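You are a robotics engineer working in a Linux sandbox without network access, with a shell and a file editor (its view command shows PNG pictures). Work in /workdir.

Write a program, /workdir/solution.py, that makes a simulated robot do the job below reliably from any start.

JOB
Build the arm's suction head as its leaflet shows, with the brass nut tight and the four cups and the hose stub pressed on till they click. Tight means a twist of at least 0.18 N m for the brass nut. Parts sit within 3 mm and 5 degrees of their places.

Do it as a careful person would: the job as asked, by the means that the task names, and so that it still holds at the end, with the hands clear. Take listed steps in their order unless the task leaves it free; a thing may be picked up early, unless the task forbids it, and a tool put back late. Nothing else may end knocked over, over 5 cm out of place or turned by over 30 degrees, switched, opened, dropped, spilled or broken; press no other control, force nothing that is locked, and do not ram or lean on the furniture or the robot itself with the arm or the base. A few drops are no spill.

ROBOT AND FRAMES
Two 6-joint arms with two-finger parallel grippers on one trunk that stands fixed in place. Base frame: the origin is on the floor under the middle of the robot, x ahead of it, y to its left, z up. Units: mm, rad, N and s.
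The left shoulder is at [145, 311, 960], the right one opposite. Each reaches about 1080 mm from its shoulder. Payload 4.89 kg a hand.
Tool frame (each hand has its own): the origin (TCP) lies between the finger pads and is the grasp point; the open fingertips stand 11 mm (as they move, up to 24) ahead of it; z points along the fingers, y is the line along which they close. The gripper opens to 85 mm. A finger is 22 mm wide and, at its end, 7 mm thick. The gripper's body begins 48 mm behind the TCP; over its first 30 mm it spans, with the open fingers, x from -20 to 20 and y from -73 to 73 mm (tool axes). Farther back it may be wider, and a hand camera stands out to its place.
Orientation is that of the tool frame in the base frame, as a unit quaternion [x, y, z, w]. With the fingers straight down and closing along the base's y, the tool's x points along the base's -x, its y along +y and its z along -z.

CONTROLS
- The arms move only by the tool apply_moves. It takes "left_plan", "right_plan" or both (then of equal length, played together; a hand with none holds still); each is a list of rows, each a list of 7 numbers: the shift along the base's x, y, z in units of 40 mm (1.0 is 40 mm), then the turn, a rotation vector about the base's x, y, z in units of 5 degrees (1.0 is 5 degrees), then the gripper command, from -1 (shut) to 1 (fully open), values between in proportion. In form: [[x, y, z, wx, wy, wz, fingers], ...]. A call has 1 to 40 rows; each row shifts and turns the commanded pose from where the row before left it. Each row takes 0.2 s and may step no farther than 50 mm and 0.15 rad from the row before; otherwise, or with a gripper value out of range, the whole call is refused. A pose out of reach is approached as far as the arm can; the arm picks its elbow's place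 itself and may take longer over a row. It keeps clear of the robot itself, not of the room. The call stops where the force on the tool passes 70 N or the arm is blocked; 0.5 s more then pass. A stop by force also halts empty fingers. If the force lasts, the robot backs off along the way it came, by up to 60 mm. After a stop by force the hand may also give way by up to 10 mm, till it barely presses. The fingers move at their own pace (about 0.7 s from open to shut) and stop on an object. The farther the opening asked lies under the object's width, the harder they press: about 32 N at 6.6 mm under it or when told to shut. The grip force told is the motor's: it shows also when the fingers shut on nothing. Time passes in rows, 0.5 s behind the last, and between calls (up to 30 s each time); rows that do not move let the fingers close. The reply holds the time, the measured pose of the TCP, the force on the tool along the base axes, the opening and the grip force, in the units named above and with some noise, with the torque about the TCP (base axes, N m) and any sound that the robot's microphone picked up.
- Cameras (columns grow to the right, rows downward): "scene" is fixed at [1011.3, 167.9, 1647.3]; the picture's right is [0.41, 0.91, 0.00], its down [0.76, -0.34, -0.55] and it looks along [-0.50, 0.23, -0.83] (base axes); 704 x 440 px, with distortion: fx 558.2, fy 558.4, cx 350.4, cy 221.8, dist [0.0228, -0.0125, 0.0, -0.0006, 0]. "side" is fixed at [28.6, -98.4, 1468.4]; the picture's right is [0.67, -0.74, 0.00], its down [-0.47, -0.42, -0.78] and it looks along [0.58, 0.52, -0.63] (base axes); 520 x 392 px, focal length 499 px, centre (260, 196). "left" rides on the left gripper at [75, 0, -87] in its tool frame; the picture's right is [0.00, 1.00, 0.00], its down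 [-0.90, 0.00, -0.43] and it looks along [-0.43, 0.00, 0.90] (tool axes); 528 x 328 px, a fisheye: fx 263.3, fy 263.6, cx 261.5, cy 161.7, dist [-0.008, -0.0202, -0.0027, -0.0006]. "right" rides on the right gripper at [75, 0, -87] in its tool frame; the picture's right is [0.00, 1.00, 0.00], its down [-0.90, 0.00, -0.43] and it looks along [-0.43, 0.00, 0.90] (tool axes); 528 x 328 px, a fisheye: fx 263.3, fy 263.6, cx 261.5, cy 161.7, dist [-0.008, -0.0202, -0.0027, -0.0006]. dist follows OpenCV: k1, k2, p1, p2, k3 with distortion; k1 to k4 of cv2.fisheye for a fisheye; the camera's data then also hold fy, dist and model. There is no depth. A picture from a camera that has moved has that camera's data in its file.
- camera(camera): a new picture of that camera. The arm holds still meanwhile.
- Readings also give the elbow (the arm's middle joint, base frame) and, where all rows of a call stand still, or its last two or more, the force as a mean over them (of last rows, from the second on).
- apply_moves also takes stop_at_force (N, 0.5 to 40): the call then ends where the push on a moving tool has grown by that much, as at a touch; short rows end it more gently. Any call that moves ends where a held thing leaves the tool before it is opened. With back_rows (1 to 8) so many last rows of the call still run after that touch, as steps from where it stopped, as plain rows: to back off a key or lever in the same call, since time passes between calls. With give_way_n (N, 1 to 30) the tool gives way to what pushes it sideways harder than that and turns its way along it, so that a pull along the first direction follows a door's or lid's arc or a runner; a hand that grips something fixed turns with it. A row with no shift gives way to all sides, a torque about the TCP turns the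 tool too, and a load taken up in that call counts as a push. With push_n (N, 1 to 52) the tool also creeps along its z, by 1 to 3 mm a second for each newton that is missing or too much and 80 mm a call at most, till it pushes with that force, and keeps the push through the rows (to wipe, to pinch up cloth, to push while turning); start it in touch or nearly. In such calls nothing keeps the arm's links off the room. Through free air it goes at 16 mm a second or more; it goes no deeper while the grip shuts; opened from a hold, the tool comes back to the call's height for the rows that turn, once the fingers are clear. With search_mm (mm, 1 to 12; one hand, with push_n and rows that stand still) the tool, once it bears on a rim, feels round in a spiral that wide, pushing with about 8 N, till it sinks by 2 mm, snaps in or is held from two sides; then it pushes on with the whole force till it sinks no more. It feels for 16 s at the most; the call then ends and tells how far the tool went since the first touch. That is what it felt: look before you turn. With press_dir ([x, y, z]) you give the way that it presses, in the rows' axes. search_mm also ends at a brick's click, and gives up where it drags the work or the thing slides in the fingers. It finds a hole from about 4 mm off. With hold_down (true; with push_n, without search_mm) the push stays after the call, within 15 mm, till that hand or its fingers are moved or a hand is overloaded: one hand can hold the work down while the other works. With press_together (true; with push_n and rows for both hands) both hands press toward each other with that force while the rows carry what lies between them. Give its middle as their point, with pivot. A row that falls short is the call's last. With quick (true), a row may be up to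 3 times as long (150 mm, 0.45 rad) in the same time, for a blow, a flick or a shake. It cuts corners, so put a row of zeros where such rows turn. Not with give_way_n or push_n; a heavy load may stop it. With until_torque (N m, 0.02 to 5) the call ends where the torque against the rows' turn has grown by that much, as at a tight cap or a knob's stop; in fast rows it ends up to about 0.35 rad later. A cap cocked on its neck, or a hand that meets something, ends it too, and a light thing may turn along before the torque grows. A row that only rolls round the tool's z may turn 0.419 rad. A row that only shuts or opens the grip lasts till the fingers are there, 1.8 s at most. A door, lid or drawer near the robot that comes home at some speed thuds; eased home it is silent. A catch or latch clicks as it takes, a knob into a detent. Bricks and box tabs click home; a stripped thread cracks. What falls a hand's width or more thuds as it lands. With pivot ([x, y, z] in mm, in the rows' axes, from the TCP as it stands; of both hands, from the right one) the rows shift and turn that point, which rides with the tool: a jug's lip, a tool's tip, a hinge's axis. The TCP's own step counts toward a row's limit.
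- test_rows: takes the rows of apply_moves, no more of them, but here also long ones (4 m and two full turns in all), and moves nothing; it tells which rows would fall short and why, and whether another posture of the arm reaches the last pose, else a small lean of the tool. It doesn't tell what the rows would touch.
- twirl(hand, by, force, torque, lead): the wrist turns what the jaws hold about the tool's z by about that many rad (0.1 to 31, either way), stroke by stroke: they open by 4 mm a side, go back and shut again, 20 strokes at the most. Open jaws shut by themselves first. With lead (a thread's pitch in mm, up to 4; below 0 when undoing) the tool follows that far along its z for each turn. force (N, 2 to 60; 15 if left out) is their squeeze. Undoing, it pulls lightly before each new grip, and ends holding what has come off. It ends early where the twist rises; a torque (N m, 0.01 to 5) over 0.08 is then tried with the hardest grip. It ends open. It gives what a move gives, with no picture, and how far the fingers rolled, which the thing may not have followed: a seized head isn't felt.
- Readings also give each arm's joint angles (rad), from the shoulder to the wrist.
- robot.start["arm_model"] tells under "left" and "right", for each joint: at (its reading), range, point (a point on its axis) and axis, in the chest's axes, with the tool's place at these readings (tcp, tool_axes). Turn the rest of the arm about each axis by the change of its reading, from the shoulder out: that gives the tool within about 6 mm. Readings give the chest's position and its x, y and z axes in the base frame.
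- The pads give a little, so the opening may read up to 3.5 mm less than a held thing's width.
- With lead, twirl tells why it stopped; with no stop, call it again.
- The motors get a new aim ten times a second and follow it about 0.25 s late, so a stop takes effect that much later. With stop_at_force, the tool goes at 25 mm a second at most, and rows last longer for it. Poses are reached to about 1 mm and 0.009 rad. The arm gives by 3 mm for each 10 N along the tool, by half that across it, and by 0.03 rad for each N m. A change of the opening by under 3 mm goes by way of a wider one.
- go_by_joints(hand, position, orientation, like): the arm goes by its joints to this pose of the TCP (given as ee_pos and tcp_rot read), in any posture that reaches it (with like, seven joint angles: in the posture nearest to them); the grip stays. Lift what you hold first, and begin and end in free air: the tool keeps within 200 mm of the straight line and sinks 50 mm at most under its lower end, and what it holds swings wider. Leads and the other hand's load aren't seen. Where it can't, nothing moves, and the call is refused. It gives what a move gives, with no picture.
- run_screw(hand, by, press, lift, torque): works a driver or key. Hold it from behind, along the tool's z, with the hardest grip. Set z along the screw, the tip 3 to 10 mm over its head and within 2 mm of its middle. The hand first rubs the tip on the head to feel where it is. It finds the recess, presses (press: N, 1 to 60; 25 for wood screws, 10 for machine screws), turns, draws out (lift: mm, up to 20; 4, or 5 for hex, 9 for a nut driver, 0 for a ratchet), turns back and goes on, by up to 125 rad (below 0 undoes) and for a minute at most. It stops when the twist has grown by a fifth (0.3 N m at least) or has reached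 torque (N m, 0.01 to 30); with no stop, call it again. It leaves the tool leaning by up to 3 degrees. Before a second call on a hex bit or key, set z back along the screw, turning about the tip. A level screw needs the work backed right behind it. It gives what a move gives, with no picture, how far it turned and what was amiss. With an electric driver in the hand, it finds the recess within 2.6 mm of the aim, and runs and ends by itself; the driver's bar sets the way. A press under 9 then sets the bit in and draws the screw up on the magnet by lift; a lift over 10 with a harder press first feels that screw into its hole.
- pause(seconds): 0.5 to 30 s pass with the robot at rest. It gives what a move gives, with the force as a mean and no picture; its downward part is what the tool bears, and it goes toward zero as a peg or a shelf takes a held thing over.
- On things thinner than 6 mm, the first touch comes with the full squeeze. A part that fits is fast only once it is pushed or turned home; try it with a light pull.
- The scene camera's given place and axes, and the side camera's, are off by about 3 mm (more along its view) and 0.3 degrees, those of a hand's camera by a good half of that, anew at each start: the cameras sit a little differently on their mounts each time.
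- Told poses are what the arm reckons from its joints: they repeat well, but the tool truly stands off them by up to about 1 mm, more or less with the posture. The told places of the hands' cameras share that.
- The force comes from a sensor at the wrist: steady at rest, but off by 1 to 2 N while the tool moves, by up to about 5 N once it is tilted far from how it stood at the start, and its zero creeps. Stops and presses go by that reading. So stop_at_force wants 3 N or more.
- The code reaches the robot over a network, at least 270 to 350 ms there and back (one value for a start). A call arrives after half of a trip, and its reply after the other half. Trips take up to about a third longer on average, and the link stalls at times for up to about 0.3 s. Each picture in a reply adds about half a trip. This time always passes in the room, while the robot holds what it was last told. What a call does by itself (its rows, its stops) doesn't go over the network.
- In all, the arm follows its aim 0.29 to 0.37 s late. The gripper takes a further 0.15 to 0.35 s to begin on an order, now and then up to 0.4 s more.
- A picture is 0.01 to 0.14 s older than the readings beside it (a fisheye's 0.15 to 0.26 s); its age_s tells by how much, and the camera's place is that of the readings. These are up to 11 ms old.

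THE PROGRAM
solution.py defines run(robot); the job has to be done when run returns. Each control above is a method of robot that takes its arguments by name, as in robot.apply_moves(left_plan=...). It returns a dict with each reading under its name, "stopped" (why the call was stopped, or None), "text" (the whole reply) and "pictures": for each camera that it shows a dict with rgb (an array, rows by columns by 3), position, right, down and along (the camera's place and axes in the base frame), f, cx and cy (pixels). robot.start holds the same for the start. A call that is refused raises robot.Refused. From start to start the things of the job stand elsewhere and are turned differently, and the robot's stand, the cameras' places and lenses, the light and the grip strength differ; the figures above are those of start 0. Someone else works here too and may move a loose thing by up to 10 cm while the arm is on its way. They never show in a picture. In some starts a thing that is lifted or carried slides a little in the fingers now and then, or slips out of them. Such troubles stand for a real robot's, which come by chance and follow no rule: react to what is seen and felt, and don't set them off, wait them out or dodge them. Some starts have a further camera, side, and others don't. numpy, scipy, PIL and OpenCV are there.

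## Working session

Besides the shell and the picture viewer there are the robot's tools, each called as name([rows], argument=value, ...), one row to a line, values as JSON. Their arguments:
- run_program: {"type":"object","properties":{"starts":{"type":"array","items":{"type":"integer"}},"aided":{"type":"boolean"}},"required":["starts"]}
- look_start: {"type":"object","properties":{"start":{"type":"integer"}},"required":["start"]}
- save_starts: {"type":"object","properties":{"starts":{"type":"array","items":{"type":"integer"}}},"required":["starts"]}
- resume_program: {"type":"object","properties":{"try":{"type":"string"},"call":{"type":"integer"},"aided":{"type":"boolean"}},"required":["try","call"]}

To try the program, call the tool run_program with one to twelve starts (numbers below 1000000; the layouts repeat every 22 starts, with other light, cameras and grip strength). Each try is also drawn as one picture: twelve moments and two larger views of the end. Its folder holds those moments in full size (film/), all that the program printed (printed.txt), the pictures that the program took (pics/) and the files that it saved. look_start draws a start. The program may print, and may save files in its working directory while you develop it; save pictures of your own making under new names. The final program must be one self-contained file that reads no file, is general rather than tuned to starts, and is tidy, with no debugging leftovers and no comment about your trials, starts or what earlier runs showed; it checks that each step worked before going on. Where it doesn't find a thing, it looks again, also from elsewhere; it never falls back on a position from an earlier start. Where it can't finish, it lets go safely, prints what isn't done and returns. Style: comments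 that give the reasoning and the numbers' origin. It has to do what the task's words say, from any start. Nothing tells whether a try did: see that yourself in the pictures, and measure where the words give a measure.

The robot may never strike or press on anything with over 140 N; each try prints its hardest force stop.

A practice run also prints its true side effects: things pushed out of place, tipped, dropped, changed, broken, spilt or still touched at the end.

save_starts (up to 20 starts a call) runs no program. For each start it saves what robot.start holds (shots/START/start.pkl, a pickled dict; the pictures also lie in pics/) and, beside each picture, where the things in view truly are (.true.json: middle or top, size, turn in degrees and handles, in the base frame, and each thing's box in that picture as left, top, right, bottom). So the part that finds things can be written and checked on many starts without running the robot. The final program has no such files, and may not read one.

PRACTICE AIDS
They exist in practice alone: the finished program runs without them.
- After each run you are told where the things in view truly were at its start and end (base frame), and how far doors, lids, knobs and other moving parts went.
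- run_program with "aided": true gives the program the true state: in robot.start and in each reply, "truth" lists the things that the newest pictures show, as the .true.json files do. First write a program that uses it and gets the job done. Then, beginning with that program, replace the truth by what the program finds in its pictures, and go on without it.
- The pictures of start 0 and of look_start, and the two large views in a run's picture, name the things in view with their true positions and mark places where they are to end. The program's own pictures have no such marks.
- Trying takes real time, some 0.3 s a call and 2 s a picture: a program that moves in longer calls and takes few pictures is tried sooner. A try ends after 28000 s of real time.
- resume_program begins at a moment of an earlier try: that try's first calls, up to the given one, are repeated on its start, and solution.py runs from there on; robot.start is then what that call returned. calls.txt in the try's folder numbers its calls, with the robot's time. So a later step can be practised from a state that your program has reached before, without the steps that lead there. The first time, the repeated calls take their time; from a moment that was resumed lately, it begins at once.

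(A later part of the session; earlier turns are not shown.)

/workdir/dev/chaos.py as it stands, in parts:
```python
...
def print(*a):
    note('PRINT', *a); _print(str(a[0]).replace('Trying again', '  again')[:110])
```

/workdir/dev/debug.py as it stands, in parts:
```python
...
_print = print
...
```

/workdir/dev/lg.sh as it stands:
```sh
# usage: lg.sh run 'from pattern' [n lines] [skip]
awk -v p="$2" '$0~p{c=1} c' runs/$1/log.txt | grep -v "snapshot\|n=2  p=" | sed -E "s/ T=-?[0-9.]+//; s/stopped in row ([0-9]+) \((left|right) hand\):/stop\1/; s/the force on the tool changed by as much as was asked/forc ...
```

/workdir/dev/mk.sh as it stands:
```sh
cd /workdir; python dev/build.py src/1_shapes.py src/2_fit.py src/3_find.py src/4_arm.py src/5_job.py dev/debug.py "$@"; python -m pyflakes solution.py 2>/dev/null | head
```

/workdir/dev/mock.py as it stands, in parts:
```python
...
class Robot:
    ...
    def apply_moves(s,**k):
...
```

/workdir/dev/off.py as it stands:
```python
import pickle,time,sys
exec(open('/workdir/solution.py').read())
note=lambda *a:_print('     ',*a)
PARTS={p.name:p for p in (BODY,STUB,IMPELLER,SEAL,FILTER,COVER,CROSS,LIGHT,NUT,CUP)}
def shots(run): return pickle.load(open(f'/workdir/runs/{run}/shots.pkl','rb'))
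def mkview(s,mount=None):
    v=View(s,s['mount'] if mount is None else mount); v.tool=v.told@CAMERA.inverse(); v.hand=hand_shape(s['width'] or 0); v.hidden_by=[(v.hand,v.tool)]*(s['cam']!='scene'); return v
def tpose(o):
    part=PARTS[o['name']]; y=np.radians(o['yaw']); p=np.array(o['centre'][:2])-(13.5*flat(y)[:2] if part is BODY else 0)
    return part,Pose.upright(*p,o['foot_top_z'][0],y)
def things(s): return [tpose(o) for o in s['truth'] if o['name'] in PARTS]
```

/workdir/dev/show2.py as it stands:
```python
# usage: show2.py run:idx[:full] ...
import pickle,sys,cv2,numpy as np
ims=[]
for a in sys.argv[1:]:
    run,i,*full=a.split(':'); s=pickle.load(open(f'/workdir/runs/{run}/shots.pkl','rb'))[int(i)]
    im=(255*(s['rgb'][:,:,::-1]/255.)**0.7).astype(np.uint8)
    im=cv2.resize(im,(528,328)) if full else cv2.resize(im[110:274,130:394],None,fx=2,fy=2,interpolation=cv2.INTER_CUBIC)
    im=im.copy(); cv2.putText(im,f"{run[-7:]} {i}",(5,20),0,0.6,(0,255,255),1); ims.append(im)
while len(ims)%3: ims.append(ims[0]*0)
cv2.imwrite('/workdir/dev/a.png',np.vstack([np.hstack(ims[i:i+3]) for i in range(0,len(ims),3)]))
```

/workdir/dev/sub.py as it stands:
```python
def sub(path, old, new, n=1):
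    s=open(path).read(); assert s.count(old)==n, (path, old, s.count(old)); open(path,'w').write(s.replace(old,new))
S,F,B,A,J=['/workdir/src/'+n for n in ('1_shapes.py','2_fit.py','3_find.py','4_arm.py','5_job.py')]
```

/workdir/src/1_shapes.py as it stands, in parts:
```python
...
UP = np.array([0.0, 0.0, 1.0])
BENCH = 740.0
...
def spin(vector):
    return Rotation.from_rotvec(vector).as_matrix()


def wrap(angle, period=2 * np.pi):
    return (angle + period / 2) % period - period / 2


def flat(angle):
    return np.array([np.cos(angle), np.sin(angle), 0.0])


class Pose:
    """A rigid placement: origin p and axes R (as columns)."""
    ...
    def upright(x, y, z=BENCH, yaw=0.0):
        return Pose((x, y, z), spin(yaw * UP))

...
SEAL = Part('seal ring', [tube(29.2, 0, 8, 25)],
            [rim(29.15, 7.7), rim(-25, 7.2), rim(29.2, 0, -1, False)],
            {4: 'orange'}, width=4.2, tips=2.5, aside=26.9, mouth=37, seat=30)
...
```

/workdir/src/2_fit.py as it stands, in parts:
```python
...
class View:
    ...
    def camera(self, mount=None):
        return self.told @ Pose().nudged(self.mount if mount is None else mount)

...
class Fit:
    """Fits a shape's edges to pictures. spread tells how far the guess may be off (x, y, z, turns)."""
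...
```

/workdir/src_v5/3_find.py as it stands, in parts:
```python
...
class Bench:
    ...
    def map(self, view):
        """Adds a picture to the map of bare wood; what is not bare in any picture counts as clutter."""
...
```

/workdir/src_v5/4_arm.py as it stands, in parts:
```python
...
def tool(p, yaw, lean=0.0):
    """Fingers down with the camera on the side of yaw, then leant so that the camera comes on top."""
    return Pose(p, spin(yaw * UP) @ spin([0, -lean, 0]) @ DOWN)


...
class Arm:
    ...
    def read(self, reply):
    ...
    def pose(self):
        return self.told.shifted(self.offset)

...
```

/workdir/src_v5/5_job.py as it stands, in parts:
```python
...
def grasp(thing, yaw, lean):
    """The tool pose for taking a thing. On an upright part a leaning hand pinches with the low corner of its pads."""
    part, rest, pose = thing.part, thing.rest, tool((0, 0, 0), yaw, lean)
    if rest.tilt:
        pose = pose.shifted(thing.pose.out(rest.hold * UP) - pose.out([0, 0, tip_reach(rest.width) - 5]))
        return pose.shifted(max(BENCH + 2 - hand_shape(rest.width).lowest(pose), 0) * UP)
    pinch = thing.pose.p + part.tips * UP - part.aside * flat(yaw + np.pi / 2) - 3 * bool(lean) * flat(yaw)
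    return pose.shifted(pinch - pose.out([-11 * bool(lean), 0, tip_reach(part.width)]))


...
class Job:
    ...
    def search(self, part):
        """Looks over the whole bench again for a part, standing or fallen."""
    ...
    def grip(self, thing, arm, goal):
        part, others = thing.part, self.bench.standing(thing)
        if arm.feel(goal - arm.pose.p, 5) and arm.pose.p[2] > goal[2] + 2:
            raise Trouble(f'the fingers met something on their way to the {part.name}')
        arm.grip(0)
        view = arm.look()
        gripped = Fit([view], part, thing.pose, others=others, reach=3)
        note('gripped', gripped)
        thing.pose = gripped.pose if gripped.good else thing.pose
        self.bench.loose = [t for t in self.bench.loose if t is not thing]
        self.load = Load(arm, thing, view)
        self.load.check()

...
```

```bash
cd /workdir && python dev/show2.py 037_start10:24 037_start10:25 037_start10:26 037_start10:27 037_start17:22 037_start17:23; python - <<'E'
exec(open('/workdir/dev/off.py').read())
S=shots('037_start10')
for i in (23,24,25,26,27):
    v=mkview(S[i]); _print(i, v.tool.p.round(1), np.degrees(v.tool.yaw).round(1), [(o['centre'],o['yaw'],o['tilt']) for o in S[i]['truth'] if o['name']=='seal ring'])
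E
grep -n "^#6[34] " runs/037_start10/log.txt; grep -h -A0 "gripped" runs/03[27]*/log.txt | wc -l; for d in runs/03[27]*; do awk '/===== seal/{c=1} /===== plea/{c=0} c&&/gripped|held|SLID/{printf "%s ", $0}' $d/log.txt | sed -E 's/ +/ /g; s/\[[0-9. -]+\] yaw [-0-9.]+ tilt [-0-9.]+ share//g' | cut -c1-170; echo; done
```

```text
23 [377.3 421.9 879.8] 172.5 [([370.0, 399.0, 744.0], -7.0, 0)]
24 [382.6 423.3 784.2] 172.9 [([370.0, 399.0, 744.0], -7.0, 0)]
25 [382.8 423.6 768.9] 172.9 [([374.0, 398.0, 744.0], 3.0, 1)]
26 [615.8 483.2 883.1] 176.6 [([609.0, 457.0, 858.0], 6.0, 0)]
27 [616.  483.4 814.5] 176.6 [([609.0, 458.0, 790.0], 6.0, 0)]
119:#63 t=116 l n=2 {'stop_at_force': 5} p=[382.0, 423.9, 768.6] y=173 F=[0.9, 0.4, 0.1] T=0.07 w=20.3 
120:#64 t=118 l n=2  p=[382.0, 423.9, 768.7] y=173 F=[0.6, 1.1, -0.4] T=0.12 w=4.0 
507
 gripped  0.95/60 held  0.73/60 [-0.08 -0.08 0. ] held  0.70/61 [ 0.16 -0.07 0. ] 

 gripped  0.81/59 #57 t=107 l n=15 p=[492.2, 453.1, 885.6] y=174 F=[-0.1, 0.5, 0.1] T=0.06 w=0.0 stopped in row 10 (left hand): the held thing left the tool PRINT Trying 

 gripped  0.75/56 held  0.61/56 [0.16 0.1 0. ] held  0.70/56 [-0.01 -0.13 0. ] 

 gripped  0.90/58 held  0.69/58 [ 0.08 -0.07 0. ] held  0.55/58 [-0.09 -0.09 0. ] 


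 gripped  0.75/61 held  0.63/62 [0.03 0.02 0. ] held  0.70/61 [0.03 0.05 0. ] 

 gripped  0.91/58 held  0.83/58 [-0.09 -0.06 0. ] held  0.83/58 [ 0.11 0.07 -0. ] 

 gripped  0.77/62 held  0.76/62 [-0.33 -0. 0. ] held  0.77/62 [ 0.04 -0.01 0. ] 

 gripped  0.74/62 held  0.56/62 [0.27 0.05 0. ] held  0.63/62 [-0.35 -0.28 -0. ] 

 gripped  0.79/58 held  0.60/58 [0.14 0.15 0. ] held  0.69/59 [0.03 0.05 0. ] 

 gripped  0.67/60 held  0.53/62 [ 0.17 -0. 0. ] held  0.52/63 [-0.29 -0.26 -0. ] 

 gripped  0.40/62 held  0.24/62 [-0.25 0.52 0. ] held  0.38/64 [-0.13 1.34 -0. ] gripped  0.70/61 held  0.65/60 [ 0.58 0.26 -0. ] gripped  0.58/59 held  0.58/60 [ 0.02 -0

 gripped  0.70/60 held  0.61/59 [-0.08 0.4 0. ] held  0.48/60 [-0.15 0.33 0. ] 

 gripped  0.83/54 held  0.76/54 [-0.12 0.41 0. ] held  0.75/55 [-0.18 -0.23 0. ] 

 gripped  0.91/55 held  0.76/55 [ 0.27 -0.01 0. ] held  0.75/55 [ 0.28 -0.14 0. ] SLID  0.85/54 [ 0.48 -0.02 0.94] [ 0.59 0.44 -1.18] held  0.81/54 [0.25 0.27 0. ] held  

 gripped  0.54/63 held  0.44/63 [ 0.1 -0.09 0. ] held  0.54/63 [-0.1 0.56 0. ] 

 gripped  0.76/58 held  0.71/58 [0.05 0.1 0. ] held  0.71/58 [-0.07 -0.11 -0. ] 

 gripped  0.85/60 held  0.64/59 [-0.15 0.22 0. ] held  0.62/60 [ 0.02 -0.01 0. ] 

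 gripped  0.55/62 held  0.68/60 [0.1 0.28 0. ] held  0.58/59 [-0.02 -0.06 0. ] held  0.53/60 [-0.07 0.19 0. ] 
```

View /workdir/dev/a.png

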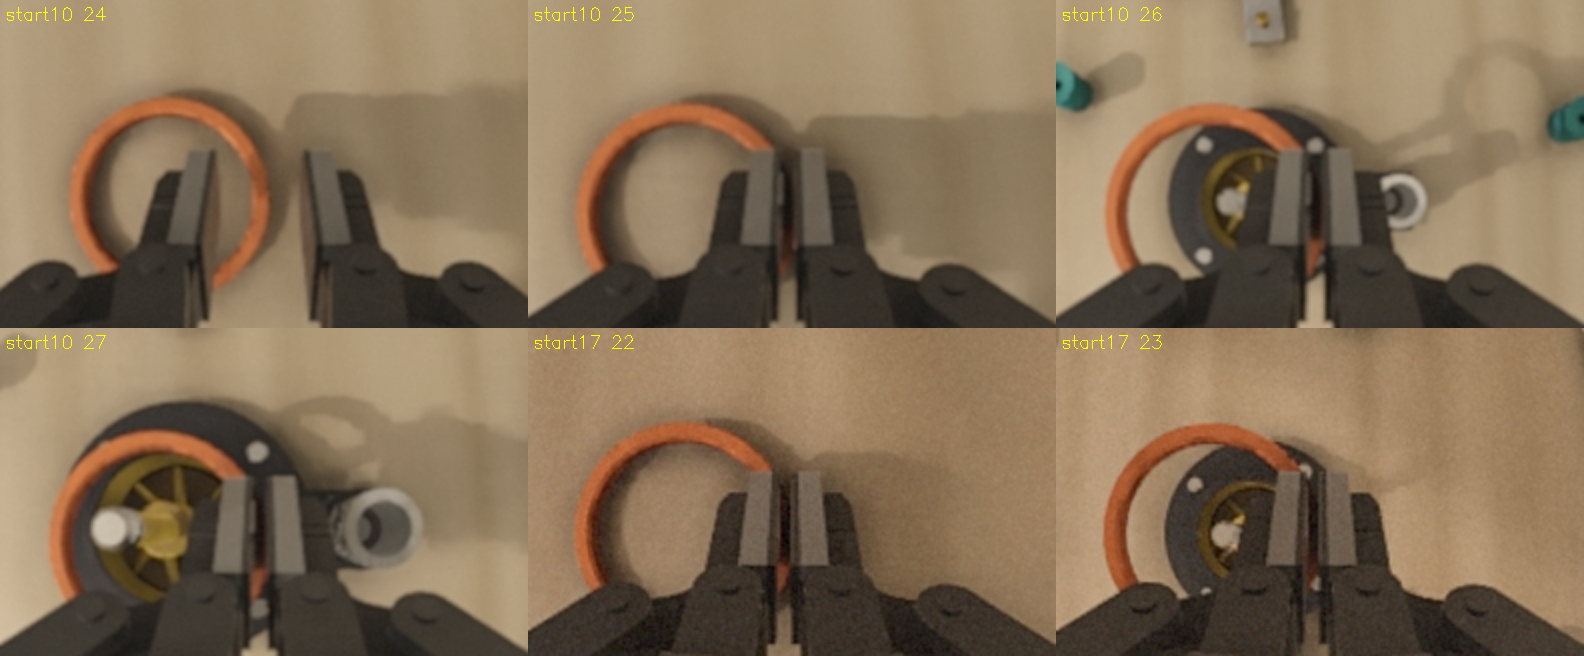

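```bash
cd /workdir && python - <<'E'
exec(open('/workdir/dev/off.py').read())
import glob,re
for d in sorted(glob.glob('runs/03[67]*')):
    S=shots(d[5:]); c=False
    for l in open(d+'/log.txt'):
        if '=====' in l: c='seal' in l
        m=re.search(r'shot (\d+)',l)
        if m and l[0]=='#': last=int(m.group(1))
        if c and l.startswith('    gripped') :
            a,b=[[o for o in S[i]['truth'] if o['name']=='seal ring'] for i in (last-1,last)]
            if not a or not b or a[0]['centre'][2]>750: continue
            v=mkview(S[last]); R=spin(v.tool.yaw*UP); _,g=tpose(a[0]); _,t=tpose(b[0]); g.p[2]=t.p[2]=BENCH
            out=[]
            for reach in (3,6):
                f=Fit([v],SEAL,g,reach=reach); out.append((round(f.share,2),((f.pose.p-t.p)@R)[:2].round(1)))
            _print(d[5:],last,'moved',((t.p-g.p)@R)[:2].round(1),'turn',round(np.degrees(wrap(t.yaw-g.yaw))),'in tool',((t.p-v.tool.p)@R)[:2].round(1),out)
E
```

```text
036_start12 22 moved [-3.1  0.6] turn 6 in tool [ 5.9 28.6] [(np.float64(0.81), array([-0.6, -1.3])), (np.float64(0.81), array([-0.6, -1.3]))]
036_start12 37 moved [-4.1  0.3] turn 8 in tool [ 3.2 27.7] [(np.float64(0.69), array([ 1.7, -0.1])), (np.float64(0.69), array([ 1.7, -0.1]))]
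036_start17 22 moved [-2.8  1.4] turn 6 in tool [ 4.4 26.6] [(np.float64(0.91), array([0.9, 1. ])), (np.float64(0.87), array([0.8, 1. ]))]
036_start20 22 moved [-2.9  0.8] turn 5 in tool [ 6.1 28.1] [(np.float64(0.79), array([ 0.1, -1.2])), (np.float64(0.78), array([ 0.1, -1.2]))]
036_start20 34 moved [-5.   0.7] turn 7 in tool [ 3.2 27.9] [(np.float64(0.79), array([ 1.2, -0.4])), (np.float64(0.79), array([ 1.2, -0.4]))]
036_start21 22 moved [-4.  1.] turn 8 in tool [ 5.9 27.2] [(np.float64(0.48), array([ 3.1, -0.2])), (np.float64(0.85), array([-1.2,  0.9]))]
036_start21 33 moved [-4.1  0.7] turn 8 in tool [ 6.1 28.6] [(np.float64(0.48), array([ 3.3, -1.8])), (np.float64(0.81), array([-1.1, -0.7]))]
037_start1 31 moved [-2.2  0.2] turn 5 in tool [ 6.7 25.8] [(np.float64(0.65), array([-0.9,  1.7])), (np.float64(0.67), array([-0.9,  1.7]))]
037_start10 25 moved [-4.1  0.5] turn 10 in tool [ 5.5 26.4] [(np.float64(0.39), array([ 3. , -0.1])), (np.float64(0.85), array([-1.5,  0.7]))]
037_start10 40 moved [-4.   0.1] turn 6 in tool [ 6.5 25.9] [(np.float64(0.43), array([3.7, 0.2])), (np.float64(0.53), array([-0.6,  1.7]))]
037_start13 40 moved [-3.1  0.6] turn 5 in tool [ 3.8 27.4] [(np.float64(0.75), array([1.2, 0. ])), (np.float64(0.73), array([1.2, 0. ]))]
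037_start14 26 moved [-2.1 -0.7] turn 5 in tool [ 5.2 27. ] [(np.float64(0.88), array([0.4, 0.1])), (np.float64(0.88), array([0.4, 0.1]))]
037_start17 22 moved [-2.8  1.4] turn 6 in tool [ 4.5 26.6] [(np.float64(0.86), array([1. , 1.1])), (np.float64(0.87), array([1. , 1.1]))]
037_start17 34 moved [-2.9  0.8] turn 6 in tool [ 4.6 27.8] [(np.float64(0.68), array([1. , 0.2])), (np.float64(0.7), array([1. , 0.2]))]
037_start19 26 moved [-2.8  1.4] turn 6 in tool [ 5.8 27.6] [(np.float64(0.56), array([0.5, 0.8])), (np.float64(0.57), array([0.5, 0.8]))]
037_start20 23 moved [-3.2 -0.2] turn 6 in tool [ 6.  27.7] [(np.float64(0.76), array([-0.2, -0.7])), (np.float64(0.74), array([-0.2, -0.7]))]
037_start21 25 moved [-3.  1.] turn 5 in tool [ 6.7 27.4] [(np.float64(0.83), array([-1.1,  0.2])), (np.float64(0.83), array([-1.1,  0.2]))]
037_start3 22 moved [-0.9  0.4] turn 3 in tool [ 5.9 26.1] [(np.float64(0.59), array([0.9, 1.4])), (np.float64(0.59), array([0.9, 1.3]))]
```

```bash
cd /workdir && python - <<'E'
exec(open('/workdir/dev/off.py').read())
import glob,re
n=0
for d in sorted(glob.glob('runs/03[27]*')):
    S=shots(d[5:])
    for l in open(d+'/log.txt'):
        if '=====' in l: name=l.strip()[6:]
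        m=re.search(r'shot (\d+)',l)
        if m and l[0]=='#': last=int(m.group(1))
        if l.startswith('    close'): 
            p=np.array(re.search(r'\[(.*?)\]',l).group(1).split(),float); yaw,tilt=[float(x) for x in re.search(r'yaw (\S+) tilt (\S+)',l).groups()]
        if l.startswith('    gripped') and tilt<1 and p[2]==740:
            v=mkview(S[last]); g=Pose.upright(*p,np.radians(yaw)); n+=1
            a,b=[Fit([v],PARTS[name],g,reach=r) for r in (3,5)]
            if np.linalg.norm(a.pose.p-b.pose.p)>0.3 or b.share<0.5: _print(d[5:],last,name,round(a.share,2),(a.pose.p-p).round(1),round(b.share,2),(b.pose.p-p).round(1))
_print(n)
E
sh dev/lg.sh 037_start13 "the held thing left" 3; sh dev/lg.sh 037_start21 "===== hose" 22
```

```text
032_start10 30 seal ring 0.47 [2.  2.1 0. ] 0.48 [2.  2.2 0. ]
037_start10 25 seal ring 0.4 [0.1 0.8 0. ] 0.85 [ 4.4 -0.9  0. ]
037_start10 36 seal ring 0.0 [0. 0. 0.] 0.0 [0. 0. 0.]
037_start13 3 head body 0.43 [-0.4 -2.   0. ] 0.44 [-0.4 -2.   0. ]
253
#51 t=103 l n=10 p=[646.3, 1.6, 905.7] y=99 F=[-0.1, 0.6, -0.2] w=0.0 stop9 the held thing left the tool
 PRINT Trying again: the left arm was stop9 the held thing left the tool; the commanded pose is now the measured one.
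#53 t=107 l n=3 p=[646.7, 0.4, 906.3] y=99 F=[-0.6, 0.0, -0.2] w=27.9 
 ===== hose stub
 plan hose stub left 0.0 room 15.0 distance 547.21
#17 t=44 l n=11 p=[603.1, 479.6, 879.3] y=127 F=[-0.2, 0.0, -0.1] w=35.6 
#18 shot 8 left 
 seen hose stub 0 0.62 [593.45 482.9 740. ] share 0.98/92
 seen hose stub 0 0.3 [608.45 475.17 740. ] share 0.12/96
#19 t=46 l n=4 p=[591.7, 482.1, 823.2] y=128 F=[0.1, 0.3, 0.2] w=35.6 
#20 shot 9 left 
 close [593.01 478.21 740. ] share 0.04/98
 PRINT Trying again: the hose stub is no longer where it was seen.
#21 t=49 l n=5 p=[592.1, 482.3, 879.5] y=128 F=[0.0, -0.1, -0.2] w=35.6 
 plan hose stub left 0.0 room 15.0 distance 537.05
#22 t=50 l n=3 p=[592.1, 482.3, 879.5] y=127 F=[0.0, 0.0, -0.7] w=35.6 
#23 shot 10 left 
 seen hose stub 0 0.56 [520.17 482.1 740. ] share 0.90/91
 plan hose stub left 0.0 room 15.0 distance 464.26
#24 t=53 l n=4 p=[520.3, 481.1, 879.4] y=128 F=[0.3, 0.1, -0.1] w=35.6 
#25 shot 11 left 
 seen hose stub 0 0.52 [520.26 482.37 740. ] share 1.00/93
 seen hose stub 0 0.3 [520.26 482.37 740. ] share 1.00/93
#26 t=55 l n=4 p=[519.5, 481.5, 823.3] y=127 F=[0.1, -0.1, -0.3] w=35.6 
#27 shot 12 left 
```

```bash
cd /workdir && python - <<'E'
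exec(open('/workdir/dev/sub.py').read())
sub(J,'''    pinch = thing.pose.p + part.tips * UP - part.aside * flat(yaw + np.pi / 2) - 3 * bool(lean) * flat(yaw)
''','''    inset = 3 if lean and part is not SEAL else 0
    pinch = thing.pose.p + part.tips * UP - part.aside * flat(yaw + np.pi / 2) - inset * flat(yaw)
''')
sub(J,"others=others, reach=3)","others=others, reach=5)")
E
sh dev/mk.sh; for d in runs/03[27]*; do echo $d; grep "tighten" $d/log.txt | sed -E 's/ +/ /g' | tr '\n' '|'; echo; done; awk '/===== brass/{c=1} /===== suction/{c=0} c' runs/037_start10/log.txt | grep -v snapshot | tail -52 | sed -E "s/stopped in row ([0-9]+) \((left|right) hand\):/stop\1/; s/np.float64//g; s/([0-9]\.[0-9]{2})[0-9]+/\1/g; s/ +/ /g" | cut -c1-170
```

```text
runs/032_start0
 tighten back 0.0 squeeze 31.1 goal 0.26 0.23 True sunk 0.88| tighten back 0.0 squeeze 32.3 goal 0.27 0.22 True sunk 1.78|
runs/032_start10

runs/032_start11
 tighten back 0.0 squeeze 25.7 goal 0.23 0.23 True sunk 0.4| tighten back 0.0 squeeze 25.4 goal 0.23 0.23 True sunk 0.6|
runs/032_start12
 tighten back 0.0 squeeze 41.2 goal 0.28 0.25 True sunk 0.4| tighten back 4.0 squeeze 41.0 goal 0.28 0.28 True sunk 0.9|
runs/032_start14

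runs/032_start15
 tighten back 0.0 squeeze 40.6 goal 0.28 0.28 True sunk 1.16| tighten back 0.0 squeeze 40.9 goal 0.28 0.21 True sunk 0.56|
runs/032_start16
 tighten back 0.0 squeeze 30.7 goal 0.26 0.24 True sunk 0.89| tighten back 0.0 squeeze 30.5 goal 0.26 0.23 True sunk 1.39|
runs/032_start2
 tighten back 0.0 squeeze 25.6 goal 0.22 0.22 True sunk 1.7| tighten back 4.0 squeeze 25.3 goal 0.23 0.23 True sunk 2.3|
runs/032_start7
 tighten back 16.0 squeeze 40.4 goal 0.28 0.28 True sunk 0.66| tighten back 0.0 squeeze 40.8 goal 0.28 0.28 True sunk 0.66|
runs/032_start9
 tighten back 12.0 squeeze 35.5 goal 0.28 0.26 True sunk 0.65| tighten back 4.0 squeeze 36.0 goal 0.28 0.28 True sunk 1.75|
runs/037_start1
 tighten back 0.0 squeeze 24.8 goal 0.22 0.22 True sunk 1.59| tighten back 0.0 squeeze 24.9 goal 0.22 0.14 False sunk 4.39| tighten back 8.0 squeeze 25.0 goal 0.2 0.12 True sunk 1.49|
runs/037_start10
 tighten back 0.0 squeeze 21.1 goal 0.21 0.17 False sunk 4.21| tighten back 12.0 squeeze 20.6 goal 0.21 0.21 True sunk 1.71| tighten back 0.0 squeeze 20.8 goal 0.2 0.14 False sunk 4.41| tighten back 12.0 squeeze 20.7 goal 0.2 0.2 False sunk 3.11| tighten back 8.0 squeeze 20.9 goal 0.2 0.2 True sunk 0.61|
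runs/037_start13
 tighten back 0.0 squeeze 21.7 goal 0.21 0.21 True sunk 1.43| tighten back 0.0 squeeze 21.6 goal 0.21 0.13 True sunk 1.53|
runs/037_start14
 tighten back 0.0 squeeze 34.5 goal 0.28 0.28 True sunk 0.91| tighten back 0.0 squeeze 35.3 goal 0.28 0.24 True sunk 0.01|
runs/037_start17
 tighten back 0.0 squeeze 39.6 goal 0.28 0.24 True sunk 0.32| tighten back 4.0 squeeze 39.8 goal 0.28 0.28 True sunk 1.52|
runs/037_start19
 tighten back 0.0 squeeze 28.8 goal 0.24 0.24 True sunk 0.48| tighten back 0.0 squeeze 28.7 goal 0.25 0.24 True sunk 0.58|
runs/037_start20
 tighten back 0.0 squeeze 23.0 goal 0.21 0.21 True sunk 1.65| tighten back 0.0 squeeze 22.6 goal 0.21 0.16 True sunk 1.75|
runs/037_start21
 tighten back 0.0 squeeze 34.6 goal 0.28 0.24 True sunk 0.87| tighten back 0.0 squeeze 34.6 goal 0.28 0.24 True sunk 0.47|
runs/037_start3
 tighten back 0.0 squeeze 43.4 goal 0.28 0.28 True sunk 0.8| tighten back 0.0 squeeze 44.0 goal 0.28 0.26 True sunk 1.0|
#245 t=489 l n=2 p=[606.7, 459.3, 855.3] y=154 F=[0.1, 0.3, 0.3] T=0.0 w=37.1 
#246 t=491 l n=2 p=[606.7, 459.4, 855.4] y=155 F=[-0.4, 0.8, 0.0] T=0.02 w=28.8 
#247 t=493 l n=2 p=[606.7, 459.4, 855.4] y=155 F=[-0.4, 0.5, 0.0] T=0.01 w=37.1 
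#248 t=494 l n=2 p=[606.7, 459.4, 855.4] y=159 F=[-0.7, 0.2, 0.1] T=0.0 w=37.1 
#249 t=496 l n=2 p=[606.7, 459.4, 855.4] y=159 F=[-0.4, 0.6, -0.1] T=0.01 w=28.5 
#250 t=498 l n=2 p=[606.7, 459.4, 855.4] y=159 F=[-0.5, 0.0, -0.1] T=-0.01 w=36.8 
#251 t=499 l n=2 p=[606.7, 459.4, 855.4] y=163 F=[0.0, 0.8, 0.1] T=0.01 w=36.8 
#252 t=501 l n=2 p=[606.5, 459.2, 855.5] y=163 F=[-1.0, 0.0, -0.3] T=0.01 w=28.0 
#253 t=502 l n=3 {'push_n': 9.70} p=[606.4, 459.1, 854.4] y=163 F=[-2.3, -0.7, 7.9] T=0.02 w=28.0 
#254 t=504 l n=8 {'push_n': 9.70, 'until_torque': (0.21)} p=[606.9, 459.8, 853.7] y=158 F=[0.2, 0.6, 1.3] T=-0.06 w=28.0 stop3 the torque grew by the amount asked
 tighten back 12.0 squeeze 20.6 goal 0.21 0.21 True sunk 1.71
#255 t=506 l n=2 p=[606.9, 459.8, 853.7] y=158 F=[-0.2, 0.4, -0.5] T=0.02 w=37.6 
#256 t=507 l n=2 p=[607.1, 459.7, 855.6] y=158 F=[-0.4, 1.1, 0.1] T=0.01 w=37.6 
#257 t=509 l n=2 p=[607.1, 459.7, 855.5] y=158 F=[-0.9, 0.5, 0.4] T=0.01 w=28.0 
#258 t=511 l n=3 {'push_n': 9.56} p=[607.1, 459.6, 854.6] y=158 F=[-2.3, -0.1, 10.0] T=0.09 w=28.0 
#259 t=514 l n=8 {'push_n': 9.56, 'until_torque': (0.13)} p=[607.6, 460.6, 851.0] y=140 F=[-1.7, 2.0, 8.2] T=0.11 w=28.8 
 tighten back 0.0 squeeze 20.8 goal 0.2 0.14 False sunk 4.41
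#260 t=517 l n=2 p=[607.6, 460.6, 851.0] y=140 F=[-0.7, 0.2, 0.2] T=0.0 w=37.1 
#261 t=518 l n=2 p=[607.1, 459.7, 855.6] y=139 F=[-0.1, 0.3, -0.1] T=0.0 w=37.1 
#262 t=520 l n=2 p=[607.2, 459.9, 855.7] y=139 F=[-0.2, 0.5, 0.1] T=-0.01 w=28.8 
#263 t=522 l n=2 p=[607.2, 459.9, 855.7] y=139 F=[-0.1, 0.3, -0.6] T=0.01 w=37.1 
#264 t=523 l n=2 p=[607.1, 459.9, 855.7] y=144 F=[0.3, 0.0, -0.4] T=-0.01 w=37.1 
#265 t=525 l n=2 p=[607.2, 459.9, 855.7] y=144 F=[0.1, 0.3, -0.5] T=0.0 w=28.8 
#266 t=527 l n=2 p=[607.2, 459.9, 855.7] y=144 F=[-0.2, -0.1, -0.7] T=0.0 w=37.1 
#267 t=529 l n=2 p=[607.1, 459.9, 855.7] y=147 F=[-0.6, 0.1, -0.2] T=-0.01 w=37.1 
#268 t=530 l n=2 p=[607.1, 459.9, 855.8] y=147 F=[-0.5, 0.5, 0.1] T=0.01 w=28.5 
#269 t=532 l n=2 p=[607.1, 459.9, 855.8] y=147 F=[-0.5, 0.3, 0.1] T=0.0 w=36.8 
#270 t=534 l n=2 p=[607.1, 459.9, 855.1] y=152 F=[-0.2, 0.0, 0.4] T=0.0 w=36.8 
#271 t=535 l n=2 p=[607.1, 460.0, 855.2] y=152 F=[-0.8, 0.6, 0.2] T=0.01 w=28.0 
#272 t=537 l n=3 {'push_n': 9.56} p=[607.2, 459.9, 855.0] y=152 F=[-2.8, -0.1, 9.5] T=0.01 w=28.0 
#273 t=540 l n=8 {'push_n': 9.56, 'until_torque': (0.20)} p=[607.5, 459.8, 852.3] y=134 F=[0.4, -0.3, 7.1] T=0.16 w=28.8 
 tighten back 12.0 squeeze 20.7 goal 0.2 0.2 False sunk 3.11
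#274 t=542 l n=2 p=[607.5, 459.9, 852.3] y=134 F=[-1.0, 0.7, 0.4] T=0.01 w=37.1 
#275 t=544 l n=2 p=[607.3, 460.0, 856.5] y=134 F=[-0.4, -0.4, -0.7] T=0.0 w=37.1 
#276 t=546 l n=2 p=[607.3, 460.1, 856.5] y=134 F=[-0.5, 0.3, -0.6] T=0.0 w=28.8 
#277 t=548 l n=2 p=[607.3, 460.1, 856.5] y=134 F=[-0.8, 0.2, -0.4] T=0.0 w=37.1 
#278 t=549 l n=2 p=[607.3, 460.0, 854.9] y=138 F=[-0.8, 0.6, 0.8] T=-0.01 w=37.1 
#279 t=551 l n=2 p=[607.4, 460.1, 854.9] y=138 F=[-0.9, 0.7, 0.6] T=0.03 w=28.5 
#280 t=552 l n=2 p=[607.4, 460.1, 854.9] y=138 F=[-0.9, 0.6, 0.0] T=0.0 w=36.8 
#281 t=554 l n=2 p=[607.5, 460.1, 855.8] y=142 F=[-0.6, 0.6, 0.2] T=0.01 w=36.8 
#282 t=556 l n=2 p=[607.5, 460.2, 855.9] y=142 F=[-0.5, 1.3, 0.9] T=-0.01 w=28.0 
#283 t=557 l n=3 {'push_n': 9.29} p=[607.6, 460.2, 855.5] y=142 F=[-2.4, 0.4, 9.2] T=-0.01 w=28.0 
#284 t=559 l n=8 {'push_n': 9.29, 'until_torque': (0.20)} p=[607.6, 460.5, 854.8] y=138 F=[0.0, 0.7, 0.9] T=-0.06 w=28.0 stop3 the torque grew by the amount asked
 tighten back 8.0 squeeze 20.9 goal 0.2 0.2 True sunk 0.61
#285 t=560 l n=2 p=[607.6, 460.5, 854.8] y=138 F=[-0.3, 0.0, 0.1] T=0.0 w=36.5 
#286 t=562 l n=4 p=[607.6, 460.2, 879.0] y=138 F=[-0.6, 0.6, 0.0] T=-0.01 w=36.5 
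#287 shot 78 left 
 head [608.09 460.7 740. ] yaw 88.8 tilt 0.0 share 0.25/172
 find head [605.45 457.63 740.00] [608.16 460.63 740. ] yaw 100.3 tilt 0.0 share 0.70/175
 base [608.61 460.48 740. ] yaw 11.0 tilt 0.5 share 0.74/98
 placed [608.51 460.72 826.28] yaw 100.3 tilt 0.2 share 0.67/91 [0.4 0.1 0.3] True
 placed [608.2 461.16 827.53] yaw 100.3 tilt 0.2 share 0.78/91 [0. 0.5 1.5] True
```

```bash
cd /workdir && for r in 037_start3 037_start10 037_start13 037_start17; do grep -B4 -m1 -A0 "tighten" runs/$r/log.txt >/dev/null; awk '/===== brass/{c=1} /===== suction/{c=0} c' runs/$r/log.txt | grep -A1 "until_torque': 0.08" | tail -5 | sed -E "s/stopped in row ([0-9]+) \((left|right) hand\):/stop\1/; s/np.float64//g; s/([0-9]\.[0-9]{2})[0-9]+/\1/g; s/ +/ /g" | cut -c1-190; echo; done; grep -n "^23[0-9]\|^ *23[0-9]" runs/037_start3/calls.txt | head -3; python - <<'E'
import pickle
S=pickle.load(open('/workdir/runs/037_start3/shots.pkl','rb'))
print([o for o in S[-1]['truth'] if o['name'] in('brass nut','head body')])
E
```

```text
#192 t=388 r n=15 {'push_n': 8, 'until_torque': 0.08} p=[777.0, -66.6, 855.3] y=28 F=[-1.3, -1.0, 6.9] T=0.04 w=28.0 
 left 0.71 gap -0.99
--
#196 t=402 r n=15 {'push_n': 8, 'until_torque': 0.08} p=[777.6, -66.5, 853.4] y=28 F=[-0.1, -0.1, 0.5] T=-0.07 w=28.0 stop15 the torque grew by the amount asked
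 left -0.46 gap -2.89

#231 t=458 l n=15 {'push_n': 8, 'until_torque': 0.08} p=[605.4, 458.7, 854.1] y=29 F=[-1.8, -0.1, 7.6] T=0.03 w=28.8 
 left 0.35 gap -1.32
--
#235 t=470 l n=15 {'push_n': 8, 'until_torque': 0.08} p=[605.8, 459.4, 854.4] y=169 F=[0.5, 0.1, 0.3] T=0.03 w=28.0 stop10 the torque grew by the amount asked
 left -0.34 gap -1.01

#237 t=472 l n=15 {'push_n': 8, 'until_torque': 0.08} p=[591.3, 70.6, 853.5] y=-10 F=[-2.1, -2.0, 7.7] T=0.03 w=27.9 
 left 0.02 gap -2.23
--
#241 t=482 l n=15 {'push_n': 8, 'until_torque': 0.08} p=[591.1, 70.5, 853.1] y=-108 F=[-1.1, 0.1, 0.3] T=-0.02 w=27.9 stop5 the torque grew by the amount asked
 left -0.25 gap -2.63

#227 t=490 r n=15 {'push_n': 8, 'until_torque': 0.08} p=[780.4, -54.9, 854.5] y=29 F=[-3.0, 1.4, 7.4] T=0.04 w=28.8 
 left -0.49 gap -1.62
--
#231 t=500 r n=15 {'push_n': 8, 'until_torque': 0.08} p=[780.7, -54.8, 854.6] y=-39 F=[-1.1, 1.6, 0.7] T=-0.07 w=28.0 stop3 the torque grew by the amount asked
 left -0.65 gap -1.52

230:230 460.3 s camera
231:231 462.6 s apply_moves
232:232 464.5 s apply_moves
[{'name': 'head body', 'centre': [792.0, -61.0, 787.0], 'size': [117.0, 90.0, 94.0], 'yaw': 16.0, 'tilt': 0, 'foot_top_z': [740.0, 834.0]}, {'name': 'brass nut', 'centre': [779.0, -64.0, 833.0], 'size': [29.0, 29.0, 14.0], 'yaw': -113.0, 'tilt': 0, 'foot_top_z': [826.0, 840.0]}]
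```

```bash
cd /workdir && cp solution.py /tmp/keep_solution.py && cat > solution.py <<'E'
import numpy as np
from scipy.spatial.transform import Rotation
def run(robot):
    n='right'
    def go(rows,g,**k): return robot.apply_moves(right_plan=[[*r,g] for r in rows],**k)
    Z=[0]*6
    def roll(deg): return [0,0,0,0,0,-deg/5]
    def yaw(r):
        R=Rotation.from_quat(r[n+'_tcp_rot']).as_matrix(); return np.degrees(np.arctan2(R[1,0],R[0,0]))
    def truth():
        T=robot.camera(camera='scene')['truth']; T=T['things'] if isinstance(T,dict) else T
        d={o['name']:o['yaw'] for o in T}; return d.get('brass nut'),d.get('head body')
    def show(r): print(f"y {yaw(r):.1f} T {r[n+'_ft_torque'][2]} Fz {r[n+'_contact_force'][2]} z {r[n+'_ee_pos'][2]} w {r[n+'_width']}",truth())
    go([Z]*2,-0.15); go([[0,0,2/40,0,0,0]]+[roll(-20)]*3,-0.15); show(go([Z]*2,-1))
    show(go([Z]*3,-1,push_n=18))
    for d in [1.0]*9+[-3]*12+[3]*14:
        show(go([roll(d),Z,Z],-1,push_n=18))
E
```

```text
(no output)
```

resume_program(try="037_start3", call=196, aided=true)

```text
start 3: the program ran to its end; ended at 480 s after 76 calls; force stops 0; side effects: head light is still touched; head nut is still touched; picture: runs/038_start3/film.png
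truly, at the start (base frame, mm): head body middle [791.0, -62.0, 787.0], turned 22.0 degrees; impeller middle [734.0, 48.0, 754.0], turned 83.0 degrees; pleated filter middle [800.0, 147.0, 752.0], turned 30.0 degrees; seal ring middle [568.0, 85.0, 744.0], turned -131.0 degrees; filter cover middle [520.0, -15.0, 754.0], turned 86.0 degrees; nozzle cross middle [676.0, 222.0, 750.0], turned -158.0 degrees; light ring middle [994.0, -4.0, 745.0], turned -126.0 degrees; brass nut middle [770.0, -222.0, 747.0], turned -127.0 degrees; suction cup middle [663.0, 20.0, 754.0], turned 147.0 degrees; suction cup middle [626.0, 130.0, 754.0], turned -70.0 degrees; suction cup middle [647.0, -188.0, 754.0], turned 29.0 degrees; suction cup middle [943.0, -87.0, 754.0], turned 150.0 degrees; hose stub middle [884.0, -134.0, 764.0], turned -24.0 degrees; yellow heat sink middle [891.0, -258.0, 748.0], turned -45.0 degrees; blue driver module middle [932.0, -299.0, 751.0], turned -45.0 degrees; red heat sink middle [942.0, -207.0, 748.0], turned -45.0 degrees
truly, at the end (base frame, mm): head body middle [793.0, -66.0, 787.0], turned -4.0 degrees; impeller middle [780.0, -65.0, 764.0], turned 67.0 degrees; pleated filter middle [780.0, -65.0, 790.0], turned 51.0 degrees; seal ring middle [780.0, -65.0, 774.0], turned 113.0 degrees; filter cover middle [779.0, -65.0, 792.0], turned 63.0 degrees; nozzle cross middle [780.0, -66.0, 816.0], turned 172.0 degrees; light ring middle [780.0, -66.0, 819.0], turned -77.0 degrees; brass nut middle [780.0, -65.0, 833.0], turned -121.0 degrees; suction cup middle [663.0, 20.0, 754.0], turned 147.0 degrees; suction cup middle [626.0, 130.0, 754.0], turned -70.0 degrees; suction cup middle [647.0, -188.0, 754.0], turned 29.0 degrees; suction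 cup middle [943.0, -87.0, 754.0], turned 150.0 degrees; hose stub middle [838.0, -69.0, 774.0], turned 24.0 degrees; red heat sink middle [942.0, -207.0, 748.0], turned -45.0 degrees; yellow heat sink middle [891.0, -258.0, 748.0], turned -45.0 degrees; purple heat sink middle [993.0, -156.0, 748.0], turned -45.0 degrees
y 88.5 T 0.02 Fz -0.5 z 855.6 w 28.0 (-107.0, 16.0)
y 88.5 T 0.0 Fz 18.2 z 855.6 w 28.0 (-107.0, 16.0)
y 87.7 T 0.09 Fz 17.5 z 855.2 w 28.0 (-107.0, 16.0)
y 87.0 T 0.09 Fz 17.7 z 854.5 w 28.0 (-107.0, 16.0)
y 85.9 T 0.15 Fz 18.0 z 854.1 w 28.0 (-108.0, 16.0)
y 85.1 T 0.15 Fz 18.6 z 854.0 w 28.0 (-108.0, 16.0)
y 83.8 T 0.2 Fz 18.4 z 853.9 w 28.0 (-109.0, 16.0)
y 83.0 T 0.18 Fz 16.7 z 853.7 w 28.5 (-110.0, 16.0)
y 82.0 T 0.17 Fz 19.0 z 853.6 w 28.5 (-111.0, 16.0)
y 81.1 T 0.18 Fz 18.2 z 853.5 w 28.5 (-111.0, 16.0)
y 80.2 T 0.17 Fz 18.3 z 853.3 w 28.5 (-112.0, 16.0)
y 82.6 T -0.05 Fz 16.1 z 852.4 w 28.0 (-112.0, 16.0)
y 85.5 T -0.09 Fz 18.2 z 851.6 w 28.0 (-111.0, 16.0)
y 88.4 T -0.11 Fz 17.9 z 851.4 w 28.0 (-108.0, 16.0)
y 91.3 T -0.09 Fz 18.1 z 851.4 w 28.0 (-105.0, 16.0)
y 94.4 T -0.18 Fz 17.2 z 851.1 w 28.0 (-102.0, 16.0)
y 97.5 T -0.1 Fz 17.6 z 851.1 w 28.0 (-99.0, 16.0)
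y 100.6 T -0.1 Fz 16.2 z 849.7 w 28.0 (-97.0, 16.0)
y 103.2 T -0.08 Fz 17.5 z 849.6 w 28.0 (-94.0, 16.0)
y 106.7 T -0.08 Fz 17.8 z 849.4 w 28.0 (-91.0, 16.0)
y 109.4 T -0.08 Fz 18.0 z 849.2 w 28.0 (-88.0, 16.0)
y 112.4 T -0.07 Fz 17.9 z 849.1 w 28.0 (-85.0, 16.0)
y 115.6 T -0.06 Fz 17.9 z 849.0 w 28.0 (-81.0, 16.0)
y 112.8 T 0.22 Fz 17.9 z 848.8 w 28.0 (-83.0, 16.0)
y 110.1 T 0.19 Fz 17.8 z 848.8 w 28.0 (-86.0, 16.0)
y 107.2 T 0.21 Fz 18.0 z 848.8 w 28.0 (-88.0, 14.0)
y 104.2 T 0.23 Fz 17.8 z 848.8 w 28.0 (-91.0, 12.0)
y 101.0 T 0.24 Fz 17.8 z 848.8 w 28.0 (-94.0, 10.0)
y 98.1 T 0.23 Fz 17.6 z 848.8 w 28.0 (-97.0, 8.0)
y 95.3 T 0.25 Fz 17.7 z 848.8 w 28.0 (-100.0, 5.0)
y 92.3 T 0.25 Fz 17.8 z 848.8 w 28.0 (-103.0, 3.0)
y 89.0 T 0.28 Fz 17.3 z 848.7 w 28.0 (-106.0, 1.0)
y 86.0 T 0.21 Fz 18.3 z 848.7 w 28.0 (-109.0, -1.0)
y 83.4 T 0.22 Fz 17.6 z 848.7 w 28.0 (-112.0, -1.0)
y 80.2 T 0.22 Fz 17.6 z 848.7 w 28.0 (-115.0, -1.0)
y 77.2 T 0.24 Fz 17.4 z 848.7 w 28.0 (-118.0, -2.0)
y 74.5 T 0.31 Fz 19.4 z 848.7 w 28.0 (-121.0, -4.0)
```

```bash
cd /workdir && cat > dev/nutexp.py <<'E'
import numpy as np
from scipy.spatial.transform import Rotation
class X:
    def __init__(s,robot,n): s.robot,s.n,s.r=robot,n,robot.start
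    def go(s,rows,g=-1,**k):
        s.r=s.robot.apply_moves(**{s.n+'_plan':[[*map(float,r),g] for r in rows]},**k); return s.r
    def yaw(s):
        R=Rotation.from_quat(s.r[s.n+'_tcp_rot']).as_matrix(); return np.degrees(np.arctan2(R[1,0],R[0,0]))
    def truth(s):
        T=s.robot.camera(camera='scene')['truth']; T=T['things'] if isinstance(T,dict) else T
        d={o['name']:o['yaw'] for o in T}; return d.get('brass nut',np.nan),d.get('head body',np.nan)
    def show(s,tag='',pic=True):
        r,n=s.r,s.n; a,b=s.truth() if pic else (0,0)
        print(f"{tag} y {s.yaw():.1f} T {r[n+'_ft_torque'][2]} Fz {r[n+'_contact_force'][2]} z {r[n+'_ee_pos'][2]} w {r[n+'_width']} rel {(a-b+180)%360-180} body {b}", 'STOP '+r['stopped'][:18] if r['stopped'] else '')
    def regrip(s,z,back=0,sunk=0):
        s.go([Z]*2,-0.15); s.go([[0,0,(z-s.r[s.n+'_ee_pos'][2]+sunk)/40,0,0,0]]+[roll(-back/3)]*3,-0.15); s.go([Z]*2)
Z=[0]*6
def roll(deg): return [0,0,0,0,0,-deg/5]
E
cat dev/nutexp.py > solution.py; cat >> solution.py <<'E'
def run(robot):
    x=X(robot,'right'); x.show('start')
    x.go([roll(22.5)]*10,push_n=8); x.show()
    for k in range(15):
        x.go([roll(3)]*2+[Z,Z],push_n=8); x.show()
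    for j in range(5):
        x.regrip(856.5,0,3); x.go([Z]*3,push_n=18); x.show('regrip')
        for k in range(4):
            x.go([roll(1)]*3+[Z,Z],push_n=18); x.show()
E
```

```text
(no output)
```

resume_program(try="037_start3", call=195, aided=true)

```text
start 3: the program ran to its end; ended at 512 s after 98 calls; force stops 0; side effects: head nut is still touched; picture: runs/039_start3/film.png
truly, at the start (base frame, mm): head body middle [791.0, -62.0, 787.0], turned 22.0 degrees; impeller middle [734.0, 48.0, 754.0], turned 83.0 degrees; pleated filter middle [800.0, 147.0, 752.0], turned 30.0 degrees; seal ring middle [568.0, 85.0, 744.0], turned -131.0 degrees; filter cover middle [520.0, -15.0, 754.0], turned 86.0 degrees; nozzle cross middle [676.0, 222.0, 750.0], turned -158.0 degrees; light ring middle [994.0, -4.0, 745.0], turned -126.0 degrees; brass nut middle [770.0, -222.0, 747.0], turned -127.0 degrees; suction cup middle [663.0, 20.0, 754.0], turned 147.0 degrees; suction cup middle [626.0, 130.0, 754.0], turned -70.0 degrees; suction cup middle [647.0, -188.0, 754.0], turned 29.0 degrees; suction cup middle [943.0, -87.0, 754.0], turned 150.0 degrees; hose stub middle [884.0, -134.0, 764.0], turned -24.0 degrees; yellow heat sink middle [891.0, -258.0, 748.0], turned -45.0 degrees; blue driver module middle [932.0, -299.0, 751.0], turned -45.0 degrees; red heat sink middle [942.0, -207.0, 748.0], turned -45.0 degrees
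truly, at the end (base frame, mm): head body middle [800.0, -74.0, 787.0], turned 12.0 degrees; impeller middle [786.0, -77.0, 764.0], turned 83.0 degrees; pleated filter middle [787.0, -77.0, 790.0], turned 67.0 degrees; seal ring middle [786.0, -77.0, 774.0], turned 130.0 degrees; filter cover middle [786.0, -77.0, 792.0], turned 82.0 degrees; nozzle cross middle [787.0, -77.0, 816.0], turned -171.0 degrees; light ring middle [787.0, -78.0, 819.0], turned -51.0 degrees; brass nut middle [787.0, -77.0, 833.0], turned -113.0 degrees; suction cup middle [663.0, 20.0, 754.0], turned 147.0 degrees; suction cup middle [626.0, 130.0, 754.0], turned -70.0 degrees; suction cup middle [647.0, -188.0, 754.0], turned 29.0 degrees; suction cup middle [943.0, -87.0, 754.0], turned 150.0 degrees; hose stub middle [843.0, -65.0, 775.0], turned 40.0 degrees; red heat sink middle [942.0, -207.0, 748.0], turned -45.0 degrees; yellow heat sink middle [891.0, -258.0, 748.0], turned -45.0 degrees; purple heat sink middle [993.0, -156.0, 748.0], turned -45.0 degrees
 855.7 w 28.8 rel -159.0 body 22.0 
 y 140.2 T 0.04 Fz 6.7 z 854.7 w 28.8 rel -24.0 body 22.0 
 y 134.2 T 0.03 Fz 8.8 z 854.7 w 28.8 rel -30.0 body 22.0 
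 y 128.4 T 0.03 Fz 8.8 z 854.6 w 28.8 rel -36.0 body 22.0 
 y 122.4 T 0.02 Fz 8.3 z 854.6 w 28.8 rel -41.0 body 22.0 
 y 116.2 T 0.04 Fz 8.5 z 854.4 w 28.5 rel -47.0 body 22.0 
 y 110.4 T 0.04 Fz 7.6 z 854.4 w 28.5 rel -53.0 body 22.0 
 y 104.2 T 0.02 Fz 8.6 z 854.3 w 28.5 rel -58.0 body 22.0 
 y 98.2 T 0.0 Fz 6.6 z 854.2 w 28.5 rel -64.0 body 22.0 
 y 92.4 T 0.03 Fz 8.5 z 854.1 w 28.5 rel -67.0 body 22.0 
 y 86.5 T 0.04 Fz 8.4 z 854.0 w 28.5 rel -73.0 body 22.0 
 y 80.3 T 0.04 Fz 8.3 z 853.9 w 28.0 rel -79.0 body 22.0 
 y 74.3 T 0.02 Fz 8.9 z 853.9 w 28.0 rel -85.0 body 22.0 
 y 68.2 T 0.04 Fz 8.7 z 853.9 w 28.0 rel -91.0 body 22.0 
 y 62.5 T 0.04 Fz 6.3 z 853.8 w 28.0 rel -96.0 body 22.0 
 y 56.3 T 0.0 Fz 8.8 z 853.7 w 28.0 rel -102.0 body 22.0 
 y 50.6 T 0.05 Fz 8.4 z 853.7 w 28.0 rel -108.0 body 22.0 
regrip y 50.4 T -0.05 Fz 17.6 z 854.5 w 28.0 rel -108.0 body 22.0 
 y 47.4 T 0.01 Fz 18.0 z 853.9 w 28.0 rel -110.0 body 22.0 
 y 44.4 T 0.04 Fz 16.9 z 853.6 w 28.0 rel -113.0 body 22.0 
 y 41.4 T 0.04 Fz 16.7 z 853.2 w 28.0 rel -116.0 body 22.0 
 y 38.3 T 0.03 Fz 17.9 z 852.8 w 28.0 rel -119.0 body 22.0 
regrip y 38.3 T 0.0 Fz 18.5 z 848.9 w 28.0 rel -119.0 body 22.0 
 y 35.5 T 0.11 Fz 18.4 z 848.8 w 28.0 rel -121.0 body 22.0 
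 y 32.9 T 0.21 Fz 16.5 z 848.7 w 28.0 rel -122.0 body 20.0 
 y 30.0 T 0.2 Fz 17.5 z 848.7 w 28.0 rel -122.0 body 18.0 
 y 26.8 T 0.24 Fz 19.0 z 848.7 w 28.0 rel -123.0 body 15.0 
regrip y 26.2 T -0.02 Fz 17.7 z 849.2 w 28.0 rel -123.0 body 15.0 
 y 23.8 T 0.19 Fz 17.6 z 848.8 w 28.0 rel -124.0 body 15.0 
 y 21.4 T 0.12 Fz 19.1 z 848.6 w 28.0 rel -125.0 body 13.0 
 y 21.0 T 0.04 Fz 19.3 z 848.7 w 28.0 rel -124.0 body 12.0 
 y 20.9 T -0.01 Fz 19.3 z 849.0 w 28.0 rel -124.0 body 12.0 
regrip y 21.0 T 0.05 Fz 17.4 z 849.2 w 28.5 rel -124.0 body 13.0 
 y 21.0 T 0.07 Fz 17.7 z 849.1 w 28.5 rel -124.0 body 13.0 
 y 20.9 T 0.12 Fz 17.2 z 849.1 w 28.0 rel -125.0 body 13.0 
 y 20.5 T 0.08 Fz 17.2 z 849.1 w 28.0 rel -124.0 body 12.0 
 y 20.4 T 0.06 Fz 16.8 z 848.8 w 28.0 rel -124.0 body 12.0 
regrip y 20.6 T 0.09 Fz 18.7 z 849.9 w 28.0 rel -125.0 body 13.0 
 y 20.4 T 0.17 Fz 18.8 z 849.8 w 28.5 rel -125.0 body 13.0 
 y 20.3 T 0.1 Fz 18.4 z 849.8 w 28.5 rel -124.0 body 12.0 
 y 20.3 T 0.1 Fz 15.5 z 849.8 w 28.0 rel -124.0 body 12.0 
 y 20.3 T 0.07 Fz 16.1 z 849.3 w 28.0 rel -125.0 body 12.0
```

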